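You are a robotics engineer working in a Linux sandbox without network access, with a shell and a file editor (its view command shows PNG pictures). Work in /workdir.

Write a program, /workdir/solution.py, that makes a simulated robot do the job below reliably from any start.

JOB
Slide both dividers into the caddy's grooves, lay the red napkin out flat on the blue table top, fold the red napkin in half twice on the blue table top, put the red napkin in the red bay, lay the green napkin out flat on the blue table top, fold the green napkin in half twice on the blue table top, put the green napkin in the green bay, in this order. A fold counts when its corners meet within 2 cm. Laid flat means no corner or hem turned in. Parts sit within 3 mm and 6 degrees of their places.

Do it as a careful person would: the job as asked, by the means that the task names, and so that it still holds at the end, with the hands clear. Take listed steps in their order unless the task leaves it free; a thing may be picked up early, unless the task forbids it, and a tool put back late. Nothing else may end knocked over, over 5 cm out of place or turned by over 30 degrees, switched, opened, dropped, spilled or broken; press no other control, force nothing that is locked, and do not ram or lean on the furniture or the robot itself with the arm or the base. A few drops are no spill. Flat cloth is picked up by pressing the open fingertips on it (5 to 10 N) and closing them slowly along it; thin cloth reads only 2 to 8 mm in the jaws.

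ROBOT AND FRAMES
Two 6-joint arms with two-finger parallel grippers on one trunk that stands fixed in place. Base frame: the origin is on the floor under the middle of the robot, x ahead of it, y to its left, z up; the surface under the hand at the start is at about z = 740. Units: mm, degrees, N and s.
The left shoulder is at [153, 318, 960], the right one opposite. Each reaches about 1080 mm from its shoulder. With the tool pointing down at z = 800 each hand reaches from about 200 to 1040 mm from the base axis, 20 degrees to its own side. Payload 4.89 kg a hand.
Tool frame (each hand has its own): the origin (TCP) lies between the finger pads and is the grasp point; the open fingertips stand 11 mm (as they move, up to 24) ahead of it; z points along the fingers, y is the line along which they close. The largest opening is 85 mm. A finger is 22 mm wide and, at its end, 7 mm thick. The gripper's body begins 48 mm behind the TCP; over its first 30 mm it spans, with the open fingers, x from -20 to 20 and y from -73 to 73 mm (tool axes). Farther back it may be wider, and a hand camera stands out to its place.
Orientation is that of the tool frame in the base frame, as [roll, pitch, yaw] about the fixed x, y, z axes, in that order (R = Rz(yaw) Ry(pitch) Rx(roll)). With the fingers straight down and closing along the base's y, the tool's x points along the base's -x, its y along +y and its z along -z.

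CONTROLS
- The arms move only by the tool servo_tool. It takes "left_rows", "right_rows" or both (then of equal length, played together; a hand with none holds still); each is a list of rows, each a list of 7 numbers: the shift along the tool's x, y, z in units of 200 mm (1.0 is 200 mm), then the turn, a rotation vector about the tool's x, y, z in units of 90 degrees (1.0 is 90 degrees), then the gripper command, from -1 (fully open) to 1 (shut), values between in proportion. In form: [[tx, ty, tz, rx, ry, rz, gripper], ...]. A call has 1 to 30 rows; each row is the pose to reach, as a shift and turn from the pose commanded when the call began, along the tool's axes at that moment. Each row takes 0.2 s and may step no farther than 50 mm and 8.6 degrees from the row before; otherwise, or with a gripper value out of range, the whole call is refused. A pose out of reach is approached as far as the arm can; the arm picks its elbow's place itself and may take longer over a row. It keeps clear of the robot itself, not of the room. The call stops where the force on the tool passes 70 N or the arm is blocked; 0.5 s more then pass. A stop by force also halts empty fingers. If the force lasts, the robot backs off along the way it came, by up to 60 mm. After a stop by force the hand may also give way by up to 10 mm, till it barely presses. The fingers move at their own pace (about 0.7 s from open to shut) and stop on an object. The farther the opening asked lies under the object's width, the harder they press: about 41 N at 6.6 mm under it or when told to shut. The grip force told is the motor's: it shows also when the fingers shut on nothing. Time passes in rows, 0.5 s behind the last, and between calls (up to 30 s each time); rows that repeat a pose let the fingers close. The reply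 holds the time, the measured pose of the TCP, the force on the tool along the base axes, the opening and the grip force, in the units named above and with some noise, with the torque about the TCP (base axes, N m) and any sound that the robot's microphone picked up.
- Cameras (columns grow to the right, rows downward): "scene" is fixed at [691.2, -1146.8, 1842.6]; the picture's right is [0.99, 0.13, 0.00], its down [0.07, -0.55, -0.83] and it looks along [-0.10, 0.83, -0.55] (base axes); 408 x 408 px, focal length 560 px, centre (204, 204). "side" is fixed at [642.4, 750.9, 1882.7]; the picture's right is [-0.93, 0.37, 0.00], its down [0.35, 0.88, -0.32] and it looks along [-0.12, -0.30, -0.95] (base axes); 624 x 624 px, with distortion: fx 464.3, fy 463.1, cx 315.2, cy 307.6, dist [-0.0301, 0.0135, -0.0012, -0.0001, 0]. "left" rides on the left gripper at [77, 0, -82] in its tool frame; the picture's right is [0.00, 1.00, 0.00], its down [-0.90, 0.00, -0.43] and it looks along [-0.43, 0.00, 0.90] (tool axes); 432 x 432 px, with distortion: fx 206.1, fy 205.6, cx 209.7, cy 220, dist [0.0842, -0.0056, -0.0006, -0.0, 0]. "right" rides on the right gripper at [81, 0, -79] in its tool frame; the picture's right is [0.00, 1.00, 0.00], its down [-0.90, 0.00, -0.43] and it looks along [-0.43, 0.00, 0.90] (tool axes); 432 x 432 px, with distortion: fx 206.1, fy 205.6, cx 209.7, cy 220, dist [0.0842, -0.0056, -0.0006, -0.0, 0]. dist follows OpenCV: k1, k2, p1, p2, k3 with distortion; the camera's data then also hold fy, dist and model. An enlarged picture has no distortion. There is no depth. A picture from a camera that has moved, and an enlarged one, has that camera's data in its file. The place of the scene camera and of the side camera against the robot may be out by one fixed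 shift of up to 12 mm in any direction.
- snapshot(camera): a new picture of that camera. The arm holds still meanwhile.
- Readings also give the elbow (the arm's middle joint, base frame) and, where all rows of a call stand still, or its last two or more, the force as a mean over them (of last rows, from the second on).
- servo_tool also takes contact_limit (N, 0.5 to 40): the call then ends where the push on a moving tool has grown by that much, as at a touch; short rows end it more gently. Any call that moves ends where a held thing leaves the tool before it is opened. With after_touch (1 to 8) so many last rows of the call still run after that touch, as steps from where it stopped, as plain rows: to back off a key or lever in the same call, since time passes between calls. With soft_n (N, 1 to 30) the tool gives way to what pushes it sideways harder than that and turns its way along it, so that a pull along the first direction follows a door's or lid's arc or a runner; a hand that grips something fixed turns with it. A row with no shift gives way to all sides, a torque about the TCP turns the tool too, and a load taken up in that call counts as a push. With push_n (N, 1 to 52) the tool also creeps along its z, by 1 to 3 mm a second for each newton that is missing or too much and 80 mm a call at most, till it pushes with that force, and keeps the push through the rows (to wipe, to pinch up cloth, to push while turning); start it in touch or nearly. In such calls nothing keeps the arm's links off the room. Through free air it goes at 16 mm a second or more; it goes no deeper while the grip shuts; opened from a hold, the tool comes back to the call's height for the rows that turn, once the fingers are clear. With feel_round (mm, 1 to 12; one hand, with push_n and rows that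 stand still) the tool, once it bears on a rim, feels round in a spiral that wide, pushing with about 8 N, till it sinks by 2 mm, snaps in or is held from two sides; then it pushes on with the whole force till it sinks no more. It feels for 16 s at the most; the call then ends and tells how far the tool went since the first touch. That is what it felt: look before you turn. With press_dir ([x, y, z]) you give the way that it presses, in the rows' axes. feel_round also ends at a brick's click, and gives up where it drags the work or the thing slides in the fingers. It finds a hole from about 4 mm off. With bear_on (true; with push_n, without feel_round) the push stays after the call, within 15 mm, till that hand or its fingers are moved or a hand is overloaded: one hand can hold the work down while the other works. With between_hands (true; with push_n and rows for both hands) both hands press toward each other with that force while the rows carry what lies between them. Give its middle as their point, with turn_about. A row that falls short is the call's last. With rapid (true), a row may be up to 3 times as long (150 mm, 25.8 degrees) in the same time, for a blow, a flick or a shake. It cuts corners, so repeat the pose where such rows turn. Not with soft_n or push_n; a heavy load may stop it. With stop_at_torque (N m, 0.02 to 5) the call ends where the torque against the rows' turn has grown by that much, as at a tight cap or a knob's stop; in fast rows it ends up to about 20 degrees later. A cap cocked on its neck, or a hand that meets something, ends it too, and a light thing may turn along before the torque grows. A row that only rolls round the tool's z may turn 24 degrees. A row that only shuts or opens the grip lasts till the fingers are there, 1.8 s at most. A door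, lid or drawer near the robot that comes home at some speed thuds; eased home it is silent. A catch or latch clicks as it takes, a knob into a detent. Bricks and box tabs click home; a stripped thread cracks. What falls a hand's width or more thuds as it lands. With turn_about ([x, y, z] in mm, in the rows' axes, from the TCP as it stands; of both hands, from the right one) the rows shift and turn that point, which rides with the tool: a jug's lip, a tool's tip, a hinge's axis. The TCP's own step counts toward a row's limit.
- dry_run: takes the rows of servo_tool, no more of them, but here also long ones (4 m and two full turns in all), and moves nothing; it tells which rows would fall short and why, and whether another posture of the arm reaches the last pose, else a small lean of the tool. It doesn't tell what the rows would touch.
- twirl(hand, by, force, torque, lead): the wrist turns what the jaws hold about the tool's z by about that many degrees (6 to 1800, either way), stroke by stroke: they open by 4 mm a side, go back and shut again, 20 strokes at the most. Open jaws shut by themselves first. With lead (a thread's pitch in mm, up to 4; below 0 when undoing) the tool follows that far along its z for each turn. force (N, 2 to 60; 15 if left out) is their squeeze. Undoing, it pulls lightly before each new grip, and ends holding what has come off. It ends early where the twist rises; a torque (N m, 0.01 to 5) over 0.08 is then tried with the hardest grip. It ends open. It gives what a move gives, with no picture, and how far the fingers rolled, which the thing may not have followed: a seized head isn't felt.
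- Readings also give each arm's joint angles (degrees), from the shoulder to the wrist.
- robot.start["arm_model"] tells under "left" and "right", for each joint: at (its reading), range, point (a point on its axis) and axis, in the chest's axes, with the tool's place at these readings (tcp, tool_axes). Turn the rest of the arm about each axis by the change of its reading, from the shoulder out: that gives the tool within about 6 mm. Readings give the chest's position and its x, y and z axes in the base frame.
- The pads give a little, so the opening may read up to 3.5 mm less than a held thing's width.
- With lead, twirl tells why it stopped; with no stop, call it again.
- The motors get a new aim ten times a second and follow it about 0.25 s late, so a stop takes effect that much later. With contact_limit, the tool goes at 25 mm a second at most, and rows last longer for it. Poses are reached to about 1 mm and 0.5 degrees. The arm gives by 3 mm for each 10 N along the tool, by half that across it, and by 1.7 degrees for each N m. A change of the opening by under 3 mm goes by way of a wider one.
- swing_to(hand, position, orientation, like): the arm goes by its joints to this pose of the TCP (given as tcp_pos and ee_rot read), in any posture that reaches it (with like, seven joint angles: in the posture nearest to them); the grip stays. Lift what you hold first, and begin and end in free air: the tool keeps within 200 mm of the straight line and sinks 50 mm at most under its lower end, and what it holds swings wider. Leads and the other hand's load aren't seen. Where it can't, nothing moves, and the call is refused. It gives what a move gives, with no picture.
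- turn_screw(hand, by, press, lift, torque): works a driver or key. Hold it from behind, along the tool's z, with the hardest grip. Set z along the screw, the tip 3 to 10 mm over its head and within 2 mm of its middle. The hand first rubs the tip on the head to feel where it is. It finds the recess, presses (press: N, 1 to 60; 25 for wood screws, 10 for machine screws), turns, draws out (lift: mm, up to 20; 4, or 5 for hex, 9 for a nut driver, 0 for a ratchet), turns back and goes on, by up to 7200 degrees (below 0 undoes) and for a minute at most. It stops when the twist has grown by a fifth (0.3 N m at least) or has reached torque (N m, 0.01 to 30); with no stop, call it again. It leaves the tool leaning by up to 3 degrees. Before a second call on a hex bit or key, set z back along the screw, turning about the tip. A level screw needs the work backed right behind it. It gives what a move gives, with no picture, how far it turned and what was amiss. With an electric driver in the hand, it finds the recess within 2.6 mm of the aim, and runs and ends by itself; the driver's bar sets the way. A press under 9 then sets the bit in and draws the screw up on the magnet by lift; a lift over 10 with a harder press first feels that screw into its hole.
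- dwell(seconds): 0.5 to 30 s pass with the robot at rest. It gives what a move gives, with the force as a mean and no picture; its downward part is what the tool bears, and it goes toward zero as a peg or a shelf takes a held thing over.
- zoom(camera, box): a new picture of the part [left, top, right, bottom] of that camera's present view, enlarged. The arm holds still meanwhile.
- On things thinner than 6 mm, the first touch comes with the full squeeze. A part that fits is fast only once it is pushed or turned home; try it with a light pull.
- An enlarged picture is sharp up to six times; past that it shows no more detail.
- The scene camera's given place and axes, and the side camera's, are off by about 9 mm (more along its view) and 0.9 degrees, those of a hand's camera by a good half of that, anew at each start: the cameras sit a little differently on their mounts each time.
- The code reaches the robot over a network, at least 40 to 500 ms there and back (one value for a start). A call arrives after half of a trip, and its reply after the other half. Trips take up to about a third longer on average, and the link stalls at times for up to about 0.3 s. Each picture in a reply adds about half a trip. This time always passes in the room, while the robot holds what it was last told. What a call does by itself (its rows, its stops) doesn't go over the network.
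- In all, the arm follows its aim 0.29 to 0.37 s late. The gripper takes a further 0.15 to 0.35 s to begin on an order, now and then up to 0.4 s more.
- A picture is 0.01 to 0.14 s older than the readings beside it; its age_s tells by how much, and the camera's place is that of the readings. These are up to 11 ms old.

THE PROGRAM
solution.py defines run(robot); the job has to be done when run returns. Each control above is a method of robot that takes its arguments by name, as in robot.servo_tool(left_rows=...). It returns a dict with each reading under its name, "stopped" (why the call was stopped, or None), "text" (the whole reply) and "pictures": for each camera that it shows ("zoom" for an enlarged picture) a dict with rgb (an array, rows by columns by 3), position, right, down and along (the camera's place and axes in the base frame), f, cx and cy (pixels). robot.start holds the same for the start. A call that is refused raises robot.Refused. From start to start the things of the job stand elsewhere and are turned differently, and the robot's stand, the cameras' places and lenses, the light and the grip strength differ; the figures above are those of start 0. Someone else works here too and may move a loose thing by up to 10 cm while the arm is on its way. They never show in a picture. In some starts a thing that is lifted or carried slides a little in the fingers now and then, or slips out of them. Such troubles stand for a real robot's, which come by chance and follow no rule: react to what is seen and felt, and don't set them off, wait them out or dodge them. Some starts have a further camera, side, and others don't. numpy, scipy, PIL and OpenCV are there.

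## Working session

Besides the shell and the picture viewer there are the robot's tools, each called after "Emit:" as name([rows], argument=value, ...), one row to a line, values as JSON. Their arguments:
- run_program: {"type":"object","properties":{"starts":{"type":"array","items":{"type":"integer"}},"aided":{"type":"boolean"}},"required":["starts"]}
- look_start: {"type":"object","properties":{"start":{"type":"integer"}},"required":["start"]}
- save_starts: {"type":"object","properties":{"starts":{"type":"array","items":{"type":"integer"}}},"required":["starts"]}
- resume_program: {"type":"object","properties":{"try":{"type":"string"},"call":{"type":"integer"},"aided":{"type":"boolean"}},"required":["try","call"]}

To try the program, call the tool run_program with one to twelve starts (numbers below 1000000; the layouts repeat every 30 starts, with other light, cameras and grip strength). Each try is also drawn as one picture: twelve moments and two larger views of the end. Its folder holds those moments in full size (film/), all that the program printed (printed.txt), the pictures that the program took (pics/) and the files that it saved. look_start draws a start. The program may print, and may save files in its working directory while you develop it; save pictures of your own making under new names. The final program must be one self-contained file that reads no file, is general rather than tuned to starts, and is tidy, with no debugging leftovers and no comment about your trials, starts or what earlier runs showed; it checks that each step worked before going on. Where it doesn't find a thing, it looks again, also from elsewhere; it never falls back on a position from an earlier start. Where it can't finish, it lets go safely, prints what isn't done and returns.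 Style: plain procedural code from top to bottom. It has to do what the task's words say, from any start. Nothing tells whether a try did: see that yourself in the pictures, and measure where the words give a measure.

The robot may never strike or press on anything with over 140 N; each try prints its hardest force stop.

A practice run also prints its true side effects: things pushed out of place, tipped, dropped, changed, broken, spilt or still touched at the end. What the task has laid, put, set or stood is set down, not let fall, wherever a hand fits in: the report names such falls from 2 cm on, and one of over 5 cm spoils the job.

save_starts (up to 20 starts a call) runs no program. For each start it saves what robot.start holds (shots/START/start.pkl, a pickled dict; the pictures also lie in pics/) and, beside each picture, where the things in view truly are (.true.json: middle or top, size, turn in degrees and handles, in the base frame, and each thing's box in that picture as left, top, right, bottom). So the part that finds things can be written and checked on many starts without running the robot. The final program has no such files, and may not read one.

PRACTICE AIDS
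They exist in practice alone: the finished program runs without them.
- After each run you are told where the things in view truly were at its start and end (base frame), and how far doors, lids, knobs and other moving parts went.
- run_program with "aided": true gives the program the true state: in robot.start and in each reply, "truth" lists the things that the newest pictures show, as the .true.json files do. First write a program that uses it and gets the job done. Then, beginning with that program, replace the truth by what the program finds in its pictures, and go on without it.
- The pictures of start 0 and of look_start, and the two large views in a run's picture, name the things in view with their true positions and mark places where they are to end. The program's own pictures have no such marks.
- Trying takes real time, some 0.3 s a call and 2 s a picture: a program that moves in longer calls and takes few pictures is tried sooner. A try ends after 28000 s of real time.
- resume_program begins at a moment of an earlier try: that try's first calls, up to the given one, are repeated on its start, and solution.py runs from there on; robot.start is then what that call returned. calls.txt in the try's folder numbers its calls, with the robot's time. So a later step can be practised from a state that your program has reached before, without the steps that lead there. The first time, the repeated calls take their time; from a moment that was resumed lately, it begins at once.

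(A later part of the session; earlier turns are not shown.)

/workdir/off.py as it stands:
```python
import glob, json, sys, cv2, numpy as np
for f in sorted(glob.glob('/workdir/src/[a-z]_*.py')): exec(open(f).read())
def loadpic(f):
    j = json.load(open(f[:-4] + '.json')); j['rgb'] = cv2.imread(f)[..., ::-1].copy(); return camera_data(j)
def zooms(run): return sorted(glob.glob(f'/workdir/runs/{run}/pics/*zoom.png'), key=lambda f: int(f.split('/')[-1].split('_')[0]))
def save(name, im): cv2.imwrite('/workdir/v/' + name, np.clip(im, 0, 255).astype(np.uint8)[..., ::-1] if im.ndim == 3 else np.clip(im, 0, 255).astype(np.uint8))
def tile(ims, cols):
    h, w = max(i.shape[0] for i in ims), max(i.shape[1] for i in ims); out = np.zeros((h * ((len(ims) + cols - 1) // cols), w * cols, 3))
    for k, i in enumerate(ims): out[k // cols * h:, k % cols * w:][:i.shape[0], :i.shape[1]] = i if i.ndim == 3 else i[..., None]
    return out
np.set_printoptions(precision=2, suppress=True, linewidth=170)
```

```bash
cd /workdir; cat src/f_cloth.py src/i_fold.py
```

```text
# ---------------------------------------------------------------- seeing a napkin

NAPKIN, CHECK = 300, 11.5  # the side of a napkin and of one of its checks


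def cloth_view(picture, colour, low, high, step=1.0):
    """A top view of the table with the mask and the outline of one napkin, or None if it is not there."""
    view = top_view(picture, low, high, world['z'] + 1, step)
    view['seen'] &= (view['pixels'][..., 1] < picture['fingers']) & on_table(view['places'], 2)
    view['seen'] &= cv2.remap(caddy_pixels(picture, 3), view['pixels'], None, cv2.INTER_NEAREST) == 0
    tint = felt_colour(view['rgb'], colour) * view['seen']
    dyed = ndimage.binary_opening(tint > 0.2, np.ones((int(4 / step), int(4 / step))))
    if dyed.sum() * step ** 2 < 500:
        return None
    mask = ((warmth(view) > 0.09) | (tint > 0.25)) & (tint > -0.25) & view['seen']
    mask &= ndimage.distance_transform_edt(~dyed) * step < 19
    mask = ndimage.binary_opening(ndimage.binary_fill_holes(ndimage.binary_closing(mask)))
    return with_outline(dict(view, picture=picture), largest(mask), colour)


def with_outline(view, mask, colour):
    """Add to a top view what a napkin's mask tells, or return None if that is too small."""
    step = view['step']
    if mask.sum() * step ** 2 < 1000:
        return None
    view['mask'] = mask
    view['ink'] = -np.log(view['rgb'][..., 1 if colour == 'red' else 0] + 10)
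    view['area'] = mask.sum() * step ** 2 / NAPKIN ** 2
    view['middle'] = view['places'][mask].mean(0)
    border = ndimage.gaussian_filter1d(outline(mask)[:, ::-1] * step + view['origin'], 1 / step, axis=0, mode='wrap')
    run = vec(0, np.cumsum(norm(np.diff(border, axis=0))))
    view['outline'] = np.stack([np.interp(np.arange(0, run[-1]), run, border[:, k]) for k in (0, 1)], 1)
    return view


def bay_view(picture, colour):
    """A top view of a bay with the outline of the cloth in it, or None."""
    middle = bay_middle(world['caddy'], colour)
    view = top_view(picture, middle[:2] - 130, middle[:2] + 130, middle[2] + 3)
    inside = beyond_edges(view['places'], colour, world['caddy']).max(-1) < -3
    pale = ndimage.binary_opening((felt_colour(view['rgb'], colour) < 0.4) & inside, iterations=2)
    return with_outline(view, largest(ndimage.binary_closing(pale, np.ones((17, 17)))), colour)


def photo_from_above(hand, centre, size, yaw=0):
    """A picture of a square of the table."""
    height = max(size / 1.1, 240)
    place = vec(centre) + (77 - 0.19 * height) * towards(yaw)
    go(hand, to(z=max(aim[hand][2], world['z'] + 100)), to(place, world['z'] + height - 106, yaw, (0, 0), 85))
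    return photo(hand, square(centre, size, world['z']))


def look(hand, colour, centre, size, yaw=0):
    """Look for a napkin on a square of the table."""
    return cloth_view(photo_from_above(hand, centre, size, yaw), colour, vec(centre) - size * 0.6, vec(centre) + size * 0.6)


def height_of(pictures, points):
    """How high the cloth lies over these points of the table, by matching its checks in two pictures."""
    heights, matches = np.arange(0, 20, 0.5), []
    greys = [cv2.GaussianBlur(picture['rgb'].astype(np.float32).mean(-1), (0, 0), 1) for picture in pictures]
    for height in heights:
        places = np.column_stack([points, np.full(len(points), world['z'] + height)])
        shades = [ndimage.map_coordinates(grey, project(picture, places).T[::-1], order=1) for grey, picture in zip(greys, pictures)]
        matches.append(np.corrcoef(shades)[0, 1])
    return heights[np.argmax(matches)]


def fit_line(points):
    middle = points.mean(0)
    direction = np.linalg.svd(points - middle, full_matrices=False)[2][0]
    return middle, direction * np.sign(direction @ (points[-1] - points[0]))


def meeting_point(view, index, steps):
    """Where the outline's two straight stretches on either side of a point would meet, and their two directions."""
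    border = view['outline']
    (p, one), (q, other) = (fit_line(border[(index + way * steps) % len(border)]) for way in (1, -1))
    if abs(cross(one, other)) < 0.75:
        return None, None
    return p + one * cross(q - p, other) / cross(one, other), np.array([one, other])


def hem_corner(view, near):
    """The corner that two long hems make about the point near, and by how much the cloth ends short of it."""
    tip, hems = meeting_point(view, np.argmin(norm(view['outline'] - near)), np.arange(38, 88))
    if tip is None:
        return None
    return dict(tip=tip, inward=heading(hems.sum(0)), short=norm(view['outline'] - tip).min(), skew=abs(hems[0] @ hems[1]))


def trueness(view, corner, along, inside):
    """To what share the checks run the way of a corner's hems at a place this far along its right and its left hem."""
    hems = towards(corner['inward'] - 45), towards(corner['inward'] + 45)
    offsets = view['places'][view['mask']] - (corner['tip'] + along * hems[0] + inside * hems[1])
    weights = np.exp(-(norm(offsets) / 10) ** 2 / 2) + 1e-12
    ink = view['ink'][view['mask']] - np.average(view['ink'][view['mask']], weights=weights)
    waves = [np.average(ink * np.exp(1j * np.pi / CHECK * offsets @ hem), weights=weights) for hem in hems]
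    return 2 * norm(np.abs(waves)) ** 2 / (np.average(ink ** 2, weights=weights) + 1e-9)


def sharp_bends(view, reach):
    """The points at which the outline, taken this far to either side, bends outward the most."""
    border = view['outline']
    before, after = np.roll(border, reach, 0) - border, np.roll(border, -reach, 0) - border
    sense = np.sign(cross(border, np.roll(border, -1, 0)).sum())
    angles = np.degrees(np.arctan2(cross(after, before) * sense, (before * after).sum(1))) % 360
    return np.flatnonzero((angles == ndimage.minimum_filter1d(angles, reach + 3, mode='wrap')) & (angles < 130))


def sound_pairs(view):
    """The pairs of neighbouring corners that lie spread out, each as left and right when at the far side."""
    corners = [hem_corner(view, view['outline'][index]) for index in sharp_bends(view, 70)]
    corners = [dict(corner, true=trueness(view, corner, 42, 42)) for corner in corners if corner]
    corners = [corner for corner in corners if corner['short'] < 36 and corner['skew'] < 0.33 and corner['true'] > 0.4]
    for sharp in find_corners(view):
        for corner in corners:
            if sharp['score'] > 0.75 and norm(sharp['tip'] - corner['tip']) < 16:
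                corner.update(tip=sharp['tip'], short=0)
    return [(left, right) for left in corners for right in corners
            if 265 < norm(left['tip'] - right['tip']) < 325
            and abs(wrap(heading(right['tip'] - left['tip']) - 45 - left['inward'])) < 20
            and abs(wrap(heading(left['tip'] - right['tip']) + 45 - right['inward'])) < 20]


def end_at(view, tip):
    """An end of the napkin, with the heading that leads into the cloth from there."""
    near = view['mask'] & (norm(view['places'] - tip) < 80)
    return dict(tip=tip, inward=heading(view['places'][near].mean(0) - tip))


def hem_ends(view):
    """The pairs of ends between which a hem runs along the outline, each as left and right when at the far side."""
    border, bends, pairs = view['outline'], sharp_bends(view, 55), []
    for first, last in ((first, last) for first in bends for last in bends):
        stretch = np.roll(border, -first, 0)[:(last - first) % len(border) + 1]
        hem = stretch[-1] - stretch[0]
        if 215 < norm(hem) < 330 and abs(cross(unit(hem), stretch - stretch[0])).max() < 45:
            tips = stretch[[0, -1]] if cross(hem, view['middle'] - stretch[0]) < 0 else stretch[[-1, 0]]
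            along = heading(tips[1] - tips[0])
            true = np.median([trueness(view, dict(tip=tips[0], inward=along - 45), 30, part * norm(hem))
                              for part in np.linspace(0.2, 0.8, 5)])
            middles = [tip + 60 * towards(end_at(view, tip)['inward']) for tip in tips]
            if true > 0.15:
                pairs.append([dict(tip=middle - 40 * towards(inward), inward=inward, true=true, short=max(0, 285 - norm(hem)) / 3)
                              for middle, inward in zip(middles, (along - 45, along - 135))])
    return pairs


def hem_lengths(view, corner):
    """How far the outline runs straight on from a corner, on its right and on its left."""
    lengths = []
    for turn in (-45, 45):
        offsets = view['outline'] - corner['tip']
        index = np.argmin(norm(offsets - 12 * towards(corner['inward'] + turn)))
        way = np.sign(norm(offsets[(index + 5) % len(offsets)]) - norm(offsets[index - 5]))
        run = offsets[(index + int(way or 1) * np.arange(280)) % len(offsets)]
        bent = [abs(cross(unit(run[k] - run[0]), run[:k] - run[0])).max() > 2 + k / 60 for k in range(10, 280, 3)]
        lengths.append(norm(run[10 + 3 * np.argmax(bent + [True]) - 3]))
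    return vec(lengths)


def match_checks(view, tip, hems):
    """How well the three by three checks at a tip match those at a napkin's corner."""
    first, second = np.meshgrid(*[(np.arange(12) + 0.5) / 4] * 2, indexing='ij')
    matches = []
    for sizes in np.dstack(np.meshgrid(*[CHECK * vec(0.78, 0.89, 1, 1.1)] * 2)).reshape(-1, 2, 1):
        ink = sample(view, view['ink'], tip + np.dstack([first, second]) @ (hems * sizes))
        for odd in ((0, 0), (0, 1), (1, 0), (1, 1)):
            pattern = (first.astype(int) + odd[0]) % 2 + (second.astype(int) + odd[1]) % 2
            matches.append(np.corrcoef(ink.ravel(), pattern.ravel())[0, 1])
    return max(matches)


def find_corners(view):
    """The napkin's own corners that lie free on the table, the surest first."""
    corners = []
    for index in sharp_bends(view, 12):
        fits = []
        for reach in (16, 30):
            tip, hems = meeting_point(view, index, np.arange(3, reach))
            if tip is not None and norm(tip - view['outline'][index]) < 6:
                fits.append(dict(tip=tip, inward=heading(hems.sum(0)), score=match_checks(view, tip, hems)))
        corners += sorted(fits, key=lambda fit: -fit['score'])[:1]
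    return sorted((corner for corner in corners if corner['score'] > 0.6), key=lambda corner: -corner['score'])


def fit_box(view, axis):
    """The napkin's outline as a box: its middle, its heading near axis, and its sizes along and across that."""
    axis = wrap(cv2.minAreaRect(view['outline'].astype(np.float32))[2], axis - 45, 90)
    axes = np.array([towards(axis), towards(axis + 90)])
    low, high = np.percentile(view['outline'] @ axes.T, [10, 90], axis=0)
    return (low + high) / 2 @ axes, axis, high - low


def stripe_waves(view):
    """Per axis of a spread napkin's box, the stripes as a complex wave; its phase tells how far they are shifted."""
    middle, axis, _ = view['box']
    inside = view['mask'] * 1.0
    level = ndimage.gaussian_filter(view['ink'] * inside, 12) / (ndimage.gaussian_filter(inside, 12) + 1e-6)
    carriers = [np.exp(-1j * np.pi / CHECK * (view['places'] - middle) @ towards(axis + turn)) for turn in (0, 90)]
    return [ndimage.gaussian_filter((view['ink'] - level) * inside * carrier, 10) for carrier in carriers]


def rumple(view):
    """By what share the checks of a spread napkin are squeezed or skewed, at each place."""
    slopes = [np.angle(np.roll(wave, -1, k) / (wave + 1e-9)) * CHECK / np.pi for wave in stripe_waves(view) for k in (0, 1)]
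    return norm(np.dstack(slopes)) * ndimage.binary_erosion(view['mask'], iterations=12)


def midline(view):
    """The two ends of the line between the checks that parts a flat napkin in half, the left one first."""
    middle, axis, sizes = view['box']
    along, across = towards(axis), towards(axis + 90)
    ahead, aside = (view['outline'] - middle) @ along, (view['outline'] - middle) @ across
    hems, inward = view['outline'][abs(aside) < 100], np.outer(-np.sign(ahead[abs(aside) < 100]), along)
    darker = (sample(view, view['ink'], hems + 7 * inward) - sample(view, view['ink'], hems + 18 * inward)) @ inward @ along
    wave, ends = stripe_waves(view)[0], []
    for side in (1, -1):
        hem = middle + np.median(aside[(abs(ahead) < 20) & (side * aside > 0)]) * across
        phase = np.angle(sample(view, wave, [hem - 20 * side * across])[0] * np.sign(darker) * -1j)
        ends.append(hem - phase * CHECK / np.pi * along)
    return ends


# ---------------------------------------------------------------- folding and stowing

BENCH = 735  # along this line the left hand can lie low beside the table's edge


def fold_once(colour, view):
    """Pinch the flat napkin up along its middle and lay it over. Returns a view of the strip, or None."""
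    left, right = midline(view)
    axis = heading(left - right)
    left, right = left - 14 * towards(axis), right + 14 * towards(axis)
    trace('fold 1 at', left, right)
    if not pinch({'left': spot(left, axis - 180), 'right': spot(right, axis)}, 36, 1):
        return None
    gap, edge = norm(left - right), world['table'][0][0]
    if not carry(abreast(gap, ((left + right) / 2, 165, axis), ((edge - 30, LANE), 165, 90, -25, 0)), 25):
        return None
    state('hang 1')
    way = [((edge + ahead, LANE), height, 90, lean, 0)
           for ahead, height, lean in ((-20, 30, -25), (15, 18, -25), (185, 12, -25), (265, 12, -14), (285, 9, -12))]
    if not carry(abreast(gap, *way), 18):
        return None
    go_all(HANDS, to(opening=20, by=(0, 0, 4)), to(), to(by=(8, 0, 3)), to(by=(25, 0, 2)), to(by=(5, 0, 50)), step=8)
    park('right')
    view = look('left', colour, (edge + 230, LANE), 380)
    show('strip', view); state('strip')
    return view if view and is_box(view, 90, (NAPKIN + 6, NAPKIN / 2 + 5), 9, 14) else None


def release(hand):
    """Open a leaning hand a little and draw it back along its fingers."""
    back = -told[hand][1][:, 2]
    go(hand, to(opening=16), to(), to(), to(by=30 * back), step=6)
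    go(hand, to(by=40 * back), to(z=world['z'] + 130, lean=(0, 0)))


def clamp(point, least):
    """With the hand lying low beside the table, bring one finger up under the cloth's end and shut the other on it."""
    z, lean = world['z'], 60
    along, across = towards(lean - 90), towards(lean)

    def lower_tip_at(ahead, height, opening):
        x, height = vec(point[0] + ahead, z + height) + tip_rise(opening) * along + opening / 2 * across
        return to((x, point[1]), height, opening=opening)

    stopped = go('left', to(z=z + 170, opening=80), to(point - (50, 0), z + 150, 90, (0, 0)), to(z=z + 80, lean=(lean, 0)),
                 lower_tip_at(-70, -45, 80), lower_tip_at(-10, -45, 80))
    if not stopped:
        settle('left', within=1.0)
        stopped = go('left', lower_tip_at(0, -38, 80), lower_tip_at(0, 1, 50), step=6, contact_limit=12)
    state('lifted')
    if not stopped:
        tighten(['left'], go('left', to(), *[lower_tip_at(0, 1, opening) for opening in range(42, -1, -7)], to(), to(), to()))
    state('clamped')
    trace('note', 's%s' % reading('left', 'gripper_width'))
    if not stopped and least < reading('left', 'gripper_width') < 14:
        return True
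    go('left', to(opening=max(aim['left'][6], 40)), to(), to(), to(by=(-60, 0, 0)), step=8)
    go('left', to(z=z + 170, lean=(0, 0)))
    return False


def align_strip(colour, goal):
    """Shove the strip till it lies straight at the goal, one end over the table's edge. Returns a view of it, or None."""
    for attempt in range(5):
        view = look('left', colour, goal + (20, 0), 360)
        show('along', view); state('along')
        if not view or not is_box(view, 0, (NAPKIN - 30, NAPKIN / 2 + 8), (60, 20), (60, 20), 0.85):
            break
        middle, axis, sizes = view['box']
        middle, bent = middle + (sizes[0] - NAPKIN - 6) / 2 * towards(axis), (rumple(view) > 0.15).sum()
        trace('note', 'a%d r%d' % (axis, bent / 100), (middle - goal).round())
        if bent > 9000 and attempt < 2:
            end = middle + 105 * towards(axis)
            shove(spot(end, axis), [spot(vec(min(end[0] + 35, goal[0] + 135), end[1]), axis / 2)], 84)
        elif abs(axis) > 5 or (abs(middle - goal) > (8, 18)).any():
            shove(spot(middle - 40 * towards(axis), axis - 90), [spot(goal - (40, 0), -90)], 84)
        else:
            return view
    return None


def hem_offset(view, ahead):
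    """How far the strip's left hem lies from its middle line, at a place this far along it."""
    middle, axis, _ = view['box']
    offsets = view['outline'] - middle
    near = abs(offsets @ towards(axis) - ahead) < 20
    return np.percentile(offsets[near] @ towards(axis + 90), 75) - 3


def fold_twice(colour, view):
    """Slide the strip's end over the table's edge, take it there and lay it on the other end. Returns a view of the packet."""
    z, edge, inset = world['z'], world['table'][0][0], 58
    middle, axis, _ = view['box']
    goal = vec(edge + 127, BENCH + inset - NAPKIN / 4)
    way = (548, LANE + 20), (500, 490), goal + (18, -100), goal + (10, 0), goal
    shove(spot(middle, axis - 90), [spot(place, -90) for place in way], 84)
    for _ in range(3):
        view = align_strip(colour, goal)
        if not view:
            return None
        middle, axis, sizes = view['box']
        along, across = towards(axis), towards(axis + 90)
        corner = middle + (sizes[0] / 2 - 3) * along + hem_offset(view, 105) * across
        point = middle + (hem_offset(view, -105) - inset) * across
        point += (edge - 7 - point[0]) / along[0] * along
        trace('turn', corner, point, axis, sizes)
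        if not clamp(point, 1.3):
            continue
        end = corner - (NAPKIN + 7 - (corner - point) @ along) * along - inset * across
        way = [to(point + part * (end - point), z + rise, 90 + 2 * axis * part, (lean, 0))
               for part, rise, lean in ((0.06, 45, 55), (0.2, 90, 35), (0.45, 122, 5), (0.72, 105, -20), (0.92, 58, -35), (1, 22, -35))]
        if all(carry({'left': [waypoint]}, 15) for waypoint in way):
            release('left')
        else:
            go('left', to(opening=40), to(), to(z=z + 170, lean=(0, 0)))
        view = look('left', colour, corner - 75 * (along + across), 260)
        show('packet', view); state('packet')
        if view and is_packet(view, 0):
            return view
    return None


def is_packet(view, axis, fill=0.96):
    return is_box(view, axis, (NAPKIN / 2 + 5, NAPKIN / 2 + 5), 11, 11, fill)


def align_packet(colour, goal):
    """Shove the packet till its four corners jut out over the table's edge. Returns whether they do."""
    for _ in range(3):
        view = look('left', colour, goal, 260)
        show('edge', view); state('shoved')
        if not view or not is_packet(view, 45, 0.85):
            break
        middle, axis, _ = view['box']
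        trace('note', 'a%d' % axis, (middle - goal).round())
        if abs(axis - 45) < 8 and (abs(middle - goal) < (7, 10)).all():
            return True
        shove(spot(middle, axis + 135), [spot(goal, 180)], 64)
    return False


def lay_in_bay(colour, point, length):
    """Lift the clamped packet off the table and lay it in its bay. Returns whether it stayed in the hand till then."""
    z, inward = world['z'], towards(0)
    arc = [to(point + length * (1 - towards(pitch)[0]) * inward, z + length * towards(pitch)[1], lean=(90 - pitch) * inward)
           for pitch in (32, 48, 65)]
    turn = wrap(world['caddy'][3], -90, 180)
    far = bay_middle(world['caddy'], colour)[:2] + 110 * towards(turn - 45)
    way = [to(far - back * length * towards(turn - 45), z + 8 + max(height * length, 20), turn + 45, 30 * back * towards(turn - 45))
           for back, height in ((0, 1.35), (0, 1.35), (0, 1), (0.19, 0.9), (0.43, 0.7), (0.67, 0.45), (0.86, 0.24), (0.96, 0))]
    if not (carry({'left': [*arc, to(point + length * inward, z + length + 70, lean=(0, 0))]}, 25)
            and carry({'left': [to((far[0], 330)), *way[:2]]}, 30) and carry({'left': way[2:]}, 15)):
        return False
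    state('in')
    release('left')
    return True


def lies_in_bay(colour):
    """Look into a bay. Returns a view of the folded napkin in it, or None."""
    view = bay_view(photo_from_above('left', bay_middle(world['caddy'], colour)[:2], 260), colour)
    show('bay', None); state('bay')
    return view if view and is_box(view, wrap(world['caddy'][3], -90, 180), (NAPKIN / 2 + 5,) * 2, 22, 14, 0.97) else None


def pat_down(view):
    """Press the folded napkin's four corners flat in the bay."""
    corner, = box_corners(view, -45)
    go('left', to(corner['tip'] + 17 * towards(corner['inward']), world['z'] + 90, corner['inward'], opening=0))
    go('left', to(z=world['caddy'][2] + 25))
    go('left', to(z=world['caddy'][2]), step=4, contact_limit=5)
    go('left', to(), to(), to(by=(0, 0, 20)), step=8)
    go('left', to(z=world['z'] + 130))


def stow(colour, view):
    """Take the folded napkin by its four corners and lay it in its bay. Returns whether it lies there."""
    point, diagonal, bite = vec(world['table'][0][0] - 7, BENCH), NAPKIN / 2 * np.sqrt(2), 30
    check_caddy()
    trace('caddy', world['caddy'])
    corner, = box_corners(view, -135)
    start, yaw = corner['tip'] + 89 * towards(corner['inward']), corner['inward'] + 180
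    way = [spot(point + offset, 180) for offset in ((120, -20), (95, 0), (55, 0))]
    shove(spot(start, yaw), [spot(start - (50, 0), yaw), *way], 64)
    for _ in range(3):
        if not align_packet(colour, point + (diagonal / 2 - bite, 0)):
            break
        if clamp(point, 2.5):
            view = lay_in_bay(colour, point, diagonal - bite) and lies_in_bay(colour)
            if view:
                pat_down(view)
            return bool(view and lies_in_bay(colour))
    return False


def fish_out(colour):
    """If a napkin lies in or on the caddy, pinch it up and lay it on the table."""
    for shift in (0, 25, -25):
        view = caddy_view()
        tint = felt_colour(view['rgb'], colour)
        checks = ndimage.binary_opening((tint > 0.12) & (tint < 0.5) & view['seen'] & (beyond_caddy(view['places']) < 0), np.ones((3, 3)))
        checks &= ndimage.maximum_filter(view['rgb'][..., 2] > 0.75 * view['rgb'][..., 1], 5) & ndimage.maximum_filter(abs(tint) < 0.08, 13)
        trace('note', 'fish%d' % checks.sum())
        if checks.sum() < 250:
            return
        middle = np.median(view['places'][checks], axis=0)
        bay = min((bay_middle(world['caddy'], other)[:2] for other in SIDE), key=lambda place: norm(place - middle))
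        go('left', to(bay + np.clip(middle + shift - bay, -35, 35), world['z'] + 110, -90, opening=56))
        go('left', to(z=world['caddy'][2] - 1 - tip_rise(56)), step=5, contact_limit=6)
        go('left', *[to(z=aim['left'][2] + tip_rise(56) - tip_rise(opening), opening=opening) for opening in range(50, -1, -5)], to(), to())
        if holds_cloth('left'):
            go('left', to(z=world['z'] + 430), step=20)
        put_down()


def fold_and_stow(colour):
    """Lay a napkin out, fold it twice and put it in its bay, from the beginning again if a step fails."""
    for _ in range(V.get('rounds', 4)):
        view = lay_flat(colour)
        if not view and not find_napkin(colour):
            fish_out(colour)
        view = view and fold_once(colour, view)
        view = view and fold_twice(colour, view)
        if view and stow(colour, view):
            return True
        put_down()
        if view:
            fish_out(colour)
    return False
```

```bash
cd /workdir; cat brief.py seq.py views.py st.py; python brief.py 064; ls runs | tail -30
```

```text
import sys,re,glob,numpy as np
starts=sys.argv[2:] or sorted((int(d.split('start')[1]) for d in glob.glob(f'/workdir/runs/{sys.argv[1]}_start*')))
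for s in starts:
    on=False; out=[]
    L=open(f'/workdir/runs/{sys.argv[1]}_start{s}/log.txt').read().split('\n')
    for i,l in enumerate(L):
        if l.startswith('VARIANT'): on=True; out.append(f'\n#{s}'+re.findall(r"'colour': '(\w)",l)[0]); continue
        if not on: continue
        m=re.match(r'(\d+) \[\d+\] (.*)',l)
        if 'STOP' in l: out.append('STOP:'+('slip' if 'left the tool' in l else 'force' if 'force on' in l else 'reach '+''.join((re.findall(r'(\w+) hand out.*?\(row \d+: ([^(;]*)',l)+[('?',)])[0])[:30] if 'reach' in l else l[:60]))
        st=re.match(r'STATE \d+ (strip|packet|bay) (\[\[.*\]\]) ([\d.]+)',l)
        if st:
            c=np.array(eval(st[2])); d=np.sort(np.linalg.norm(c[:,None]-c,axis=2)[np.triu_indices(4,1)])
            out.append('<%d,%d>'%(d[0],d[1]) if st[1]=='strip' else '<<%d>>'%d[-1])
        if not m: continue
        t=m[2]
        if t.startswith('VIEW'):
            n=t.split()[1]
            if 'corner' not in n: out.append(('\n     ' if 'heap' in n and not out[-1].startswith('\n') else '')+n[:7]+(f'@{m[1]}' if 'heap' in n or 'strip' in n else '')+':'+t.split()[2].lstrip('0'))
        elif t.startswith('corner'): out.append('c%s'%(round(float(re.findall(r"'short': ([\d.]+)",t)[0])) if 'short' in t else 'None'))
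        elif t.startswith('uncurl'): out.append('U'+t.split()[1])
        elif t.startswith('rubbed'): out.append('R')
        elif t.startswith('note'): out.append(t[5:])
        elif t.startswith('shut') and 0:
            w=[x.split(', ')[2] for x in re.findall(r'\((.*?)\)',t)]
            if float(w[0])<15: out.append('p'+'/'.join(w))
        elif t.startswith('put down'): out.append('PUT')
    print(' '.join(out)[1:])
"""seq.py cols half px run:start:names ... : chosen VIEW moments"""
import sys; A=sys.argv[:]; sys.argv=['x']; __name__='m'; exec(open('/workdir/views.py').read())
ims=[]
for a in A[4:]:
    run,s,names=a.split(':')
    for n in names.split(','): ims+=[draw(f,int(A[2]),int(A[3])) for f in sorted(glob.glob(f'/workdir/runs/{run}_start{s}/*{n}*.pkl'))]
save('a.png',tile(ims,int(A[1])))
"""views.py run tag [cols] [half]: top views of the saved VIEW moments with truth corners (cyan) and found ones (yellow)."""
exec(open('/workdir/off.py').read()); import pickle, re
def load(f):
    d = pickle.load(open(f, 'rb')); world.update(d['world']); return d
def files(run, tag): return sorted(glob.glob(f'/workdir/runs/{run}_start*/*_{tag}.pkl'), key=lambda f: (int(re.findall(r'start(\d+)', f)[0]), f))
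def draw(f, half=210, px=400):
    d = load(f); c = np.array(d['truth'][0], float) if d['truth'] else np.zeros((0, 3))
    mid = (d['box'][0] + d['box'][1]) / 2 if d['box'] else c[:, :2].mean(0); step = 2 * half / px
    v = cloth_view(d['picture'], d['colour'], mid - half, mid + half)
    if v and 'bay' not in f: mid = (v['outline'].min(0) + v['outline'].max(0)) / 2
    if 'bay' in f: mid = bay_middle(world['caddy'], d['colour'])[:2]
    im = np.ascontiguousarray(np.clip(top_view(d['picture'], mid - half, mid + half, 747 if 'bay' in f else 741, step)['rgb'], 0, 255).astype(np.uint8)[:px, :px])
    P = lambda p: tuple(int(k) for k in ((p[:2] - mid + half) / step)[::-1])
    for i, p in enumerate(c): cv2.circle(im, P(p), 3, (0, 255, 255), 1); cv2.putText(im, str(i), P(p + (-4, 4, 0)), 0, 0.45, (0, 0, 200), 1)
    for k in (find_corners(v) if v and 'bay' not in f else []): cv2.line(im, P(k['tip']), P(k['tip'] - 12 * towards(k['inward'])), (255, 255, 0), 1); cv2.putText(im, '%d' % (k['score'] * 100), P(k['tip'] - 22 * towards(k['inward']) + (4, -8)), 0, 0.4, (255, 255, 0), 1)
    cv2.putText(im, re.findall(r'start(\d+)', f)[0] + ' ' + f.split('/')[-1][:-4] + (' %.2f' % v['area'] if v else ''), (3, 13), 0, 0.45, (255, 255, 255), 1)
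    return im
if __name__ == '__main__':
    a = sys.argv; save('a.png', tile([draw(f, int(a[4]) if len(a) > 4 else 210, int(a[5]) if len(a) > 5 else 400) for t in a[2].split(',') for f in files(a[1], t)], int(a[3]) if len(a) > 3 else 4))
import sys,re,glob,numpy as np
starts=sys.argv[2:] or sorted((int(d.split('start')[1]) for d in glob.glob(f'/workdir/runs/{sys.argv[1]}_start*')))
for s in starts:
    for l in open(f'/workdir/runs/{sys.argv[1]}_start{s}/log.txt'):
        if l.startswith('VARIANT'): v=eval(l[8:]); head=f"#{s}{v['colour'][0]} "+str({k:v[k] for k in v if k not in('cap','tries','colour','tri','grab')})
        m=re.match(r'STATE (\d+) (.*?) (\[\[.*\]\]) ([\d.]+) ([\d.]+) (.*)',l)
        if m:
            if head: print(head); head=None
            c=np.array(eval(m[3])); c[:,2]-=741
            print('  %-8s'%m[2], ' '.join('%3d,%3d,%-3d'%tuple(p) for p in c), m[4] if float(m[4])<200 else '', m[6])
#108g 01_heap@477:.26 r160 hems[98. 81.] t0.18/0.34 02_draw:.32 g16/52/45 03_kite:.25 L346 [139.  90.] 04_tria:.38 sharp 05_laid:.82 r90 FAR30 STOP:slip 06_laid:.75 r150 NEAR30 07_laid:.81 r180 FAR30 STOP:slip PUT STOP:slip 
     08_heap@813:.46 r213 hems[74. 48.] t0.70/0.72 g62/22/0 09_kite:.13 L284 [58. 88.] 10_tria:.43 sharp
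#109g 01_heap@180:.26 r157 hems[98. 81.] t0.18/0.33 02_draw:.32 g16/52/45 03_kite:.24 L356 [51. 71.] 04_tria:.58 sharp 05_laid:.89 r173 FAR30 06_laid:.85 r79 NEAR42 PUT 07_laid:.78 r312 FAR30 08_laid:.85 r103 hems[218. 285.] t0.74/0.75 g16/52/45 09_kite:.21 L326 [0. 0.] 10_tria:.51 sharp 11_laid:.92 r170 NEAR42
#110g 01_heap@218:.26 r160 hems[100.  81.] t0.20/0.34 02_draw:.32 g16/52/45 03_kite:.22 L350 [37. 53.] 04_tria:.55 sharp 05_laid:.94 r196 NEAR42 06_laid:1.03 r0 SMOOTH hems[ 58. 272.] t0.80/0.81 g40/40/0 07_kite:.2 L333 [113.  37.] 08_tria:.45 sharp 
     09_heap@617:.51 r251 FAR30 STOP:slip PUT 
     10_heap@716:.37 r234 hems[68. 67.] t0.31/0.37
#111g 01_heap@186:.26 r161 hems[100.  81.] t0.18/0.32 02_draw:.32 g16/52/45 03_kite:.25 L343 [76. 76.] 04_tria:.67 sharp 05_laid:.76 r138 NEAR42 06_laid:1.03 r4 SMOOTH hems[132. 287.] t0.77/0.77 g40/40/0 PUT 
     07_heap@439:.27 r168 hems[0. 0.] t0.59/0.44 g40/40/0 08_kite:.24 L295 [0. 0.] 09_tria:.5 sharp 
     10_heap@564:.27 r164 hems[40. 60.] t0.12/0.26 11_draw:.31 g40/40/0 STOP:slip PUT 
     12_heap@622:.18 r112 hems[0. 0.] t0.15/0.16 g40/40/0 13_kite:.17 L281 [63. 63.]
#112g 01_heap@203:.26 r161 hems[98. 81.] t0.16/0.32 02_draw:.32 g16/52/45 03_kite:.2 L319 [60. 73.] 04_tria:.55 sharp 05_laid:.91 r222 NEAR42 06_laid:1.04 r0 SMOOTH hems[287. 288.] t0.76/0.77 g40/40/0 PUT 07_laid:.99 r76 NEAR42 08_laid:.98 r80 FAR42 09_laid:.93 r9 NEAR42 10_laid:.91 r36 FAR42 11_laid:.91 r53 NEAR42 12_laid:.9 r62 hems[0. 0.] t0.67/0.74 g40/40/0 13_kite:.19 L315 [45. 42.]
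#113g 01_heap@208:.27 r162 hems[100.  81.] t0.20/0.35 02_draw:.32 g16/52/45 03_kite:.29 L352 [0. 0.] 04_tria:.46 sharp 05_laid:.86 r204 NEAR30 06_laid:.79 r449 FAR42 07_laid:.99 r16 SMOOTH hems[285. 285.] t0.79/0.80 g40/40/0 08_kite:.27 L342 [0. 0.] 09_tria:.43 sharp 10_laid:.72 r341 FAR30
#114g 01_heap@314:.27 r161 hems[100.  81.] t0.18/0.34 02_draw:.32 g16/52/45 03_kite:.21 L304 [0. 0.] 04_tria:.82 sharp 05_laid:.98 r65 FAR42 06_laid:.97 r109 FAR42 07_laid:.84 r195 NEAR42 08_laid:.81 r174 NEAR30 STOP:force STOP:reach rightjoint 3 at its end  09_laid:.74 r257 hems[0. 0.] t0.80/0.69 g40/40/0 10_kite:.28 L366 [0. 0.]
#115g 01_heap@257:.26 r162 hems[100.  81.] t0.17/0.32 02_draw:.32 g16/52/45 03_kite:.29 L371 [101. 132.] 04_tria:.39 sharp 
     05_heap@428:.51 r129 FAR30 
     06_heap@487:.53 r343 FAR30 
     07_heap@549:.5 r318 hems[216.  52.] t0.39/0.64 g58/18/-45 08_kite:.28 L382 [ 22. 108.] 09_tria:.45 blunt
#116g 01_heap@392:.27 r161 hems[100.  80.] t0.19/0.38 02_draw:.31 g16/52/45 STOP:slip PUT 
     03_heap@448:.27 r166 hems[113.  39.] t0.73/0.64 g58/18/-45 04_kite:.22 L354 [75. 31.] 05_tria:.44 blunt 06_laid:.9 r260 NEAR42 07_laid:1.03 r1 SMOOTH hems[287. 274.] t0.81/0.81 g40/40/0 08_kite:.22 L333 [46. 87.] 09_tria:.48 sharp 10_laid:1.03 r4 SMOOTH hems[285. 288.] t0.79/0.79 g40/40/0 11_kite:.36 L339 [0. 0.] 12_tria:.62 sharp 13_laid:.97 r33 SMOOTH hems[262. 287.] t0.78/0.80 g40/40/0 14_kite:.36 L336 [0. 0.]
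#117g 01_heap@176:.27 r163 hems[100.  81.] t0.20/0.28 02_draw:.32 g16/52/45 03_kite:.2 L326 [78. 40.] 04_tria:.59 sharp 
     05_heap@334:.61 r194 hems[198.  98.] t0.75/0.74 g58/18/-45 06_kite:.26 L363 [81. 90.] 07_tria:.57 sharp 08_laid:.98 r36 SMOOTH hems[286. 249.] t0.76/0.75 g40/40/0 09_kite:.4 L305 [0. 0.] 10_tria:.48 sharp STOP:slip PUT 
     11_heap@597:.38 r249 hems[57. 66.] t0.50/0.32 g62/22/0 12_kite:.22 L300 [0. 0.]
#118g 01_heap@187:.26 r161 hems[98. 80.] t0.18/0.34 02_draw:.32 g16/52/45 03_kite:.24 L348 [114.  78.] 04_tria:.41 sharp 05_laid:.85 r403 NEAR42 06_laid:1.03 r4 SMOOTH hems[ 79. 287.] t0.78/0.81 g40/40/0 07_kite:.24 L334 [30. 64.] 08_tria:.46 sharp 09_laid:.92 r165 FAR42 10_laid:.76 r534 NEAR30 STOP:reach rightjoint 3 at its end 
#119g 01_heap@192:.26 r159 hems[98. 81.] t0.18/0.36 02_draw:.32 g16/52/45 03_kite:.2 L340 [71. 42.] 04_tria:.44 sharp 05_laid:.82 r266 NEAR42 STOP:slip 06_laid:1.02 r12 SMOOTH hems[ 45. 276.] t0.78/0.78 g40/40/0 07_kite:.22 L335 [112.  95.] 08_tria:.5 sharp 09_laid:.87 r377 NEAR42 STOP:slip PUT 10_laid:.88 r252 FAR42 11_laid:.95 r53 NEAR42 PUT 
     12_heap@717:.26 r155 hems[48. 42.] t0.16/0.39 13_draw:.28 g62/22/0
061_start91
061_start92
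061_start93
061_start94
061_start95
062_start100
062_start101
062_start102
062_start103
062_start104
062_start105
062_start106
062_start107
062_start96
062_start97
062_start98
062_start99
063_start1000
064_start108
064_start109
064_start110
064_start111
064_start112
064_start113
064_start114
064_start115
064_start116
064_start117
064_start118
064_start119
```

```bash
cd /workdir; python seq.py 5 230 380 064:108:05_,06_,07_ 064:109:05_,06_,07_,08_,11_ 064:114:05_,06_,07_ 064:115:04_,05_,06_ 064:117:04_,05_ 064:113:05_,06_,07_,10_
```

```text
(no output)
```

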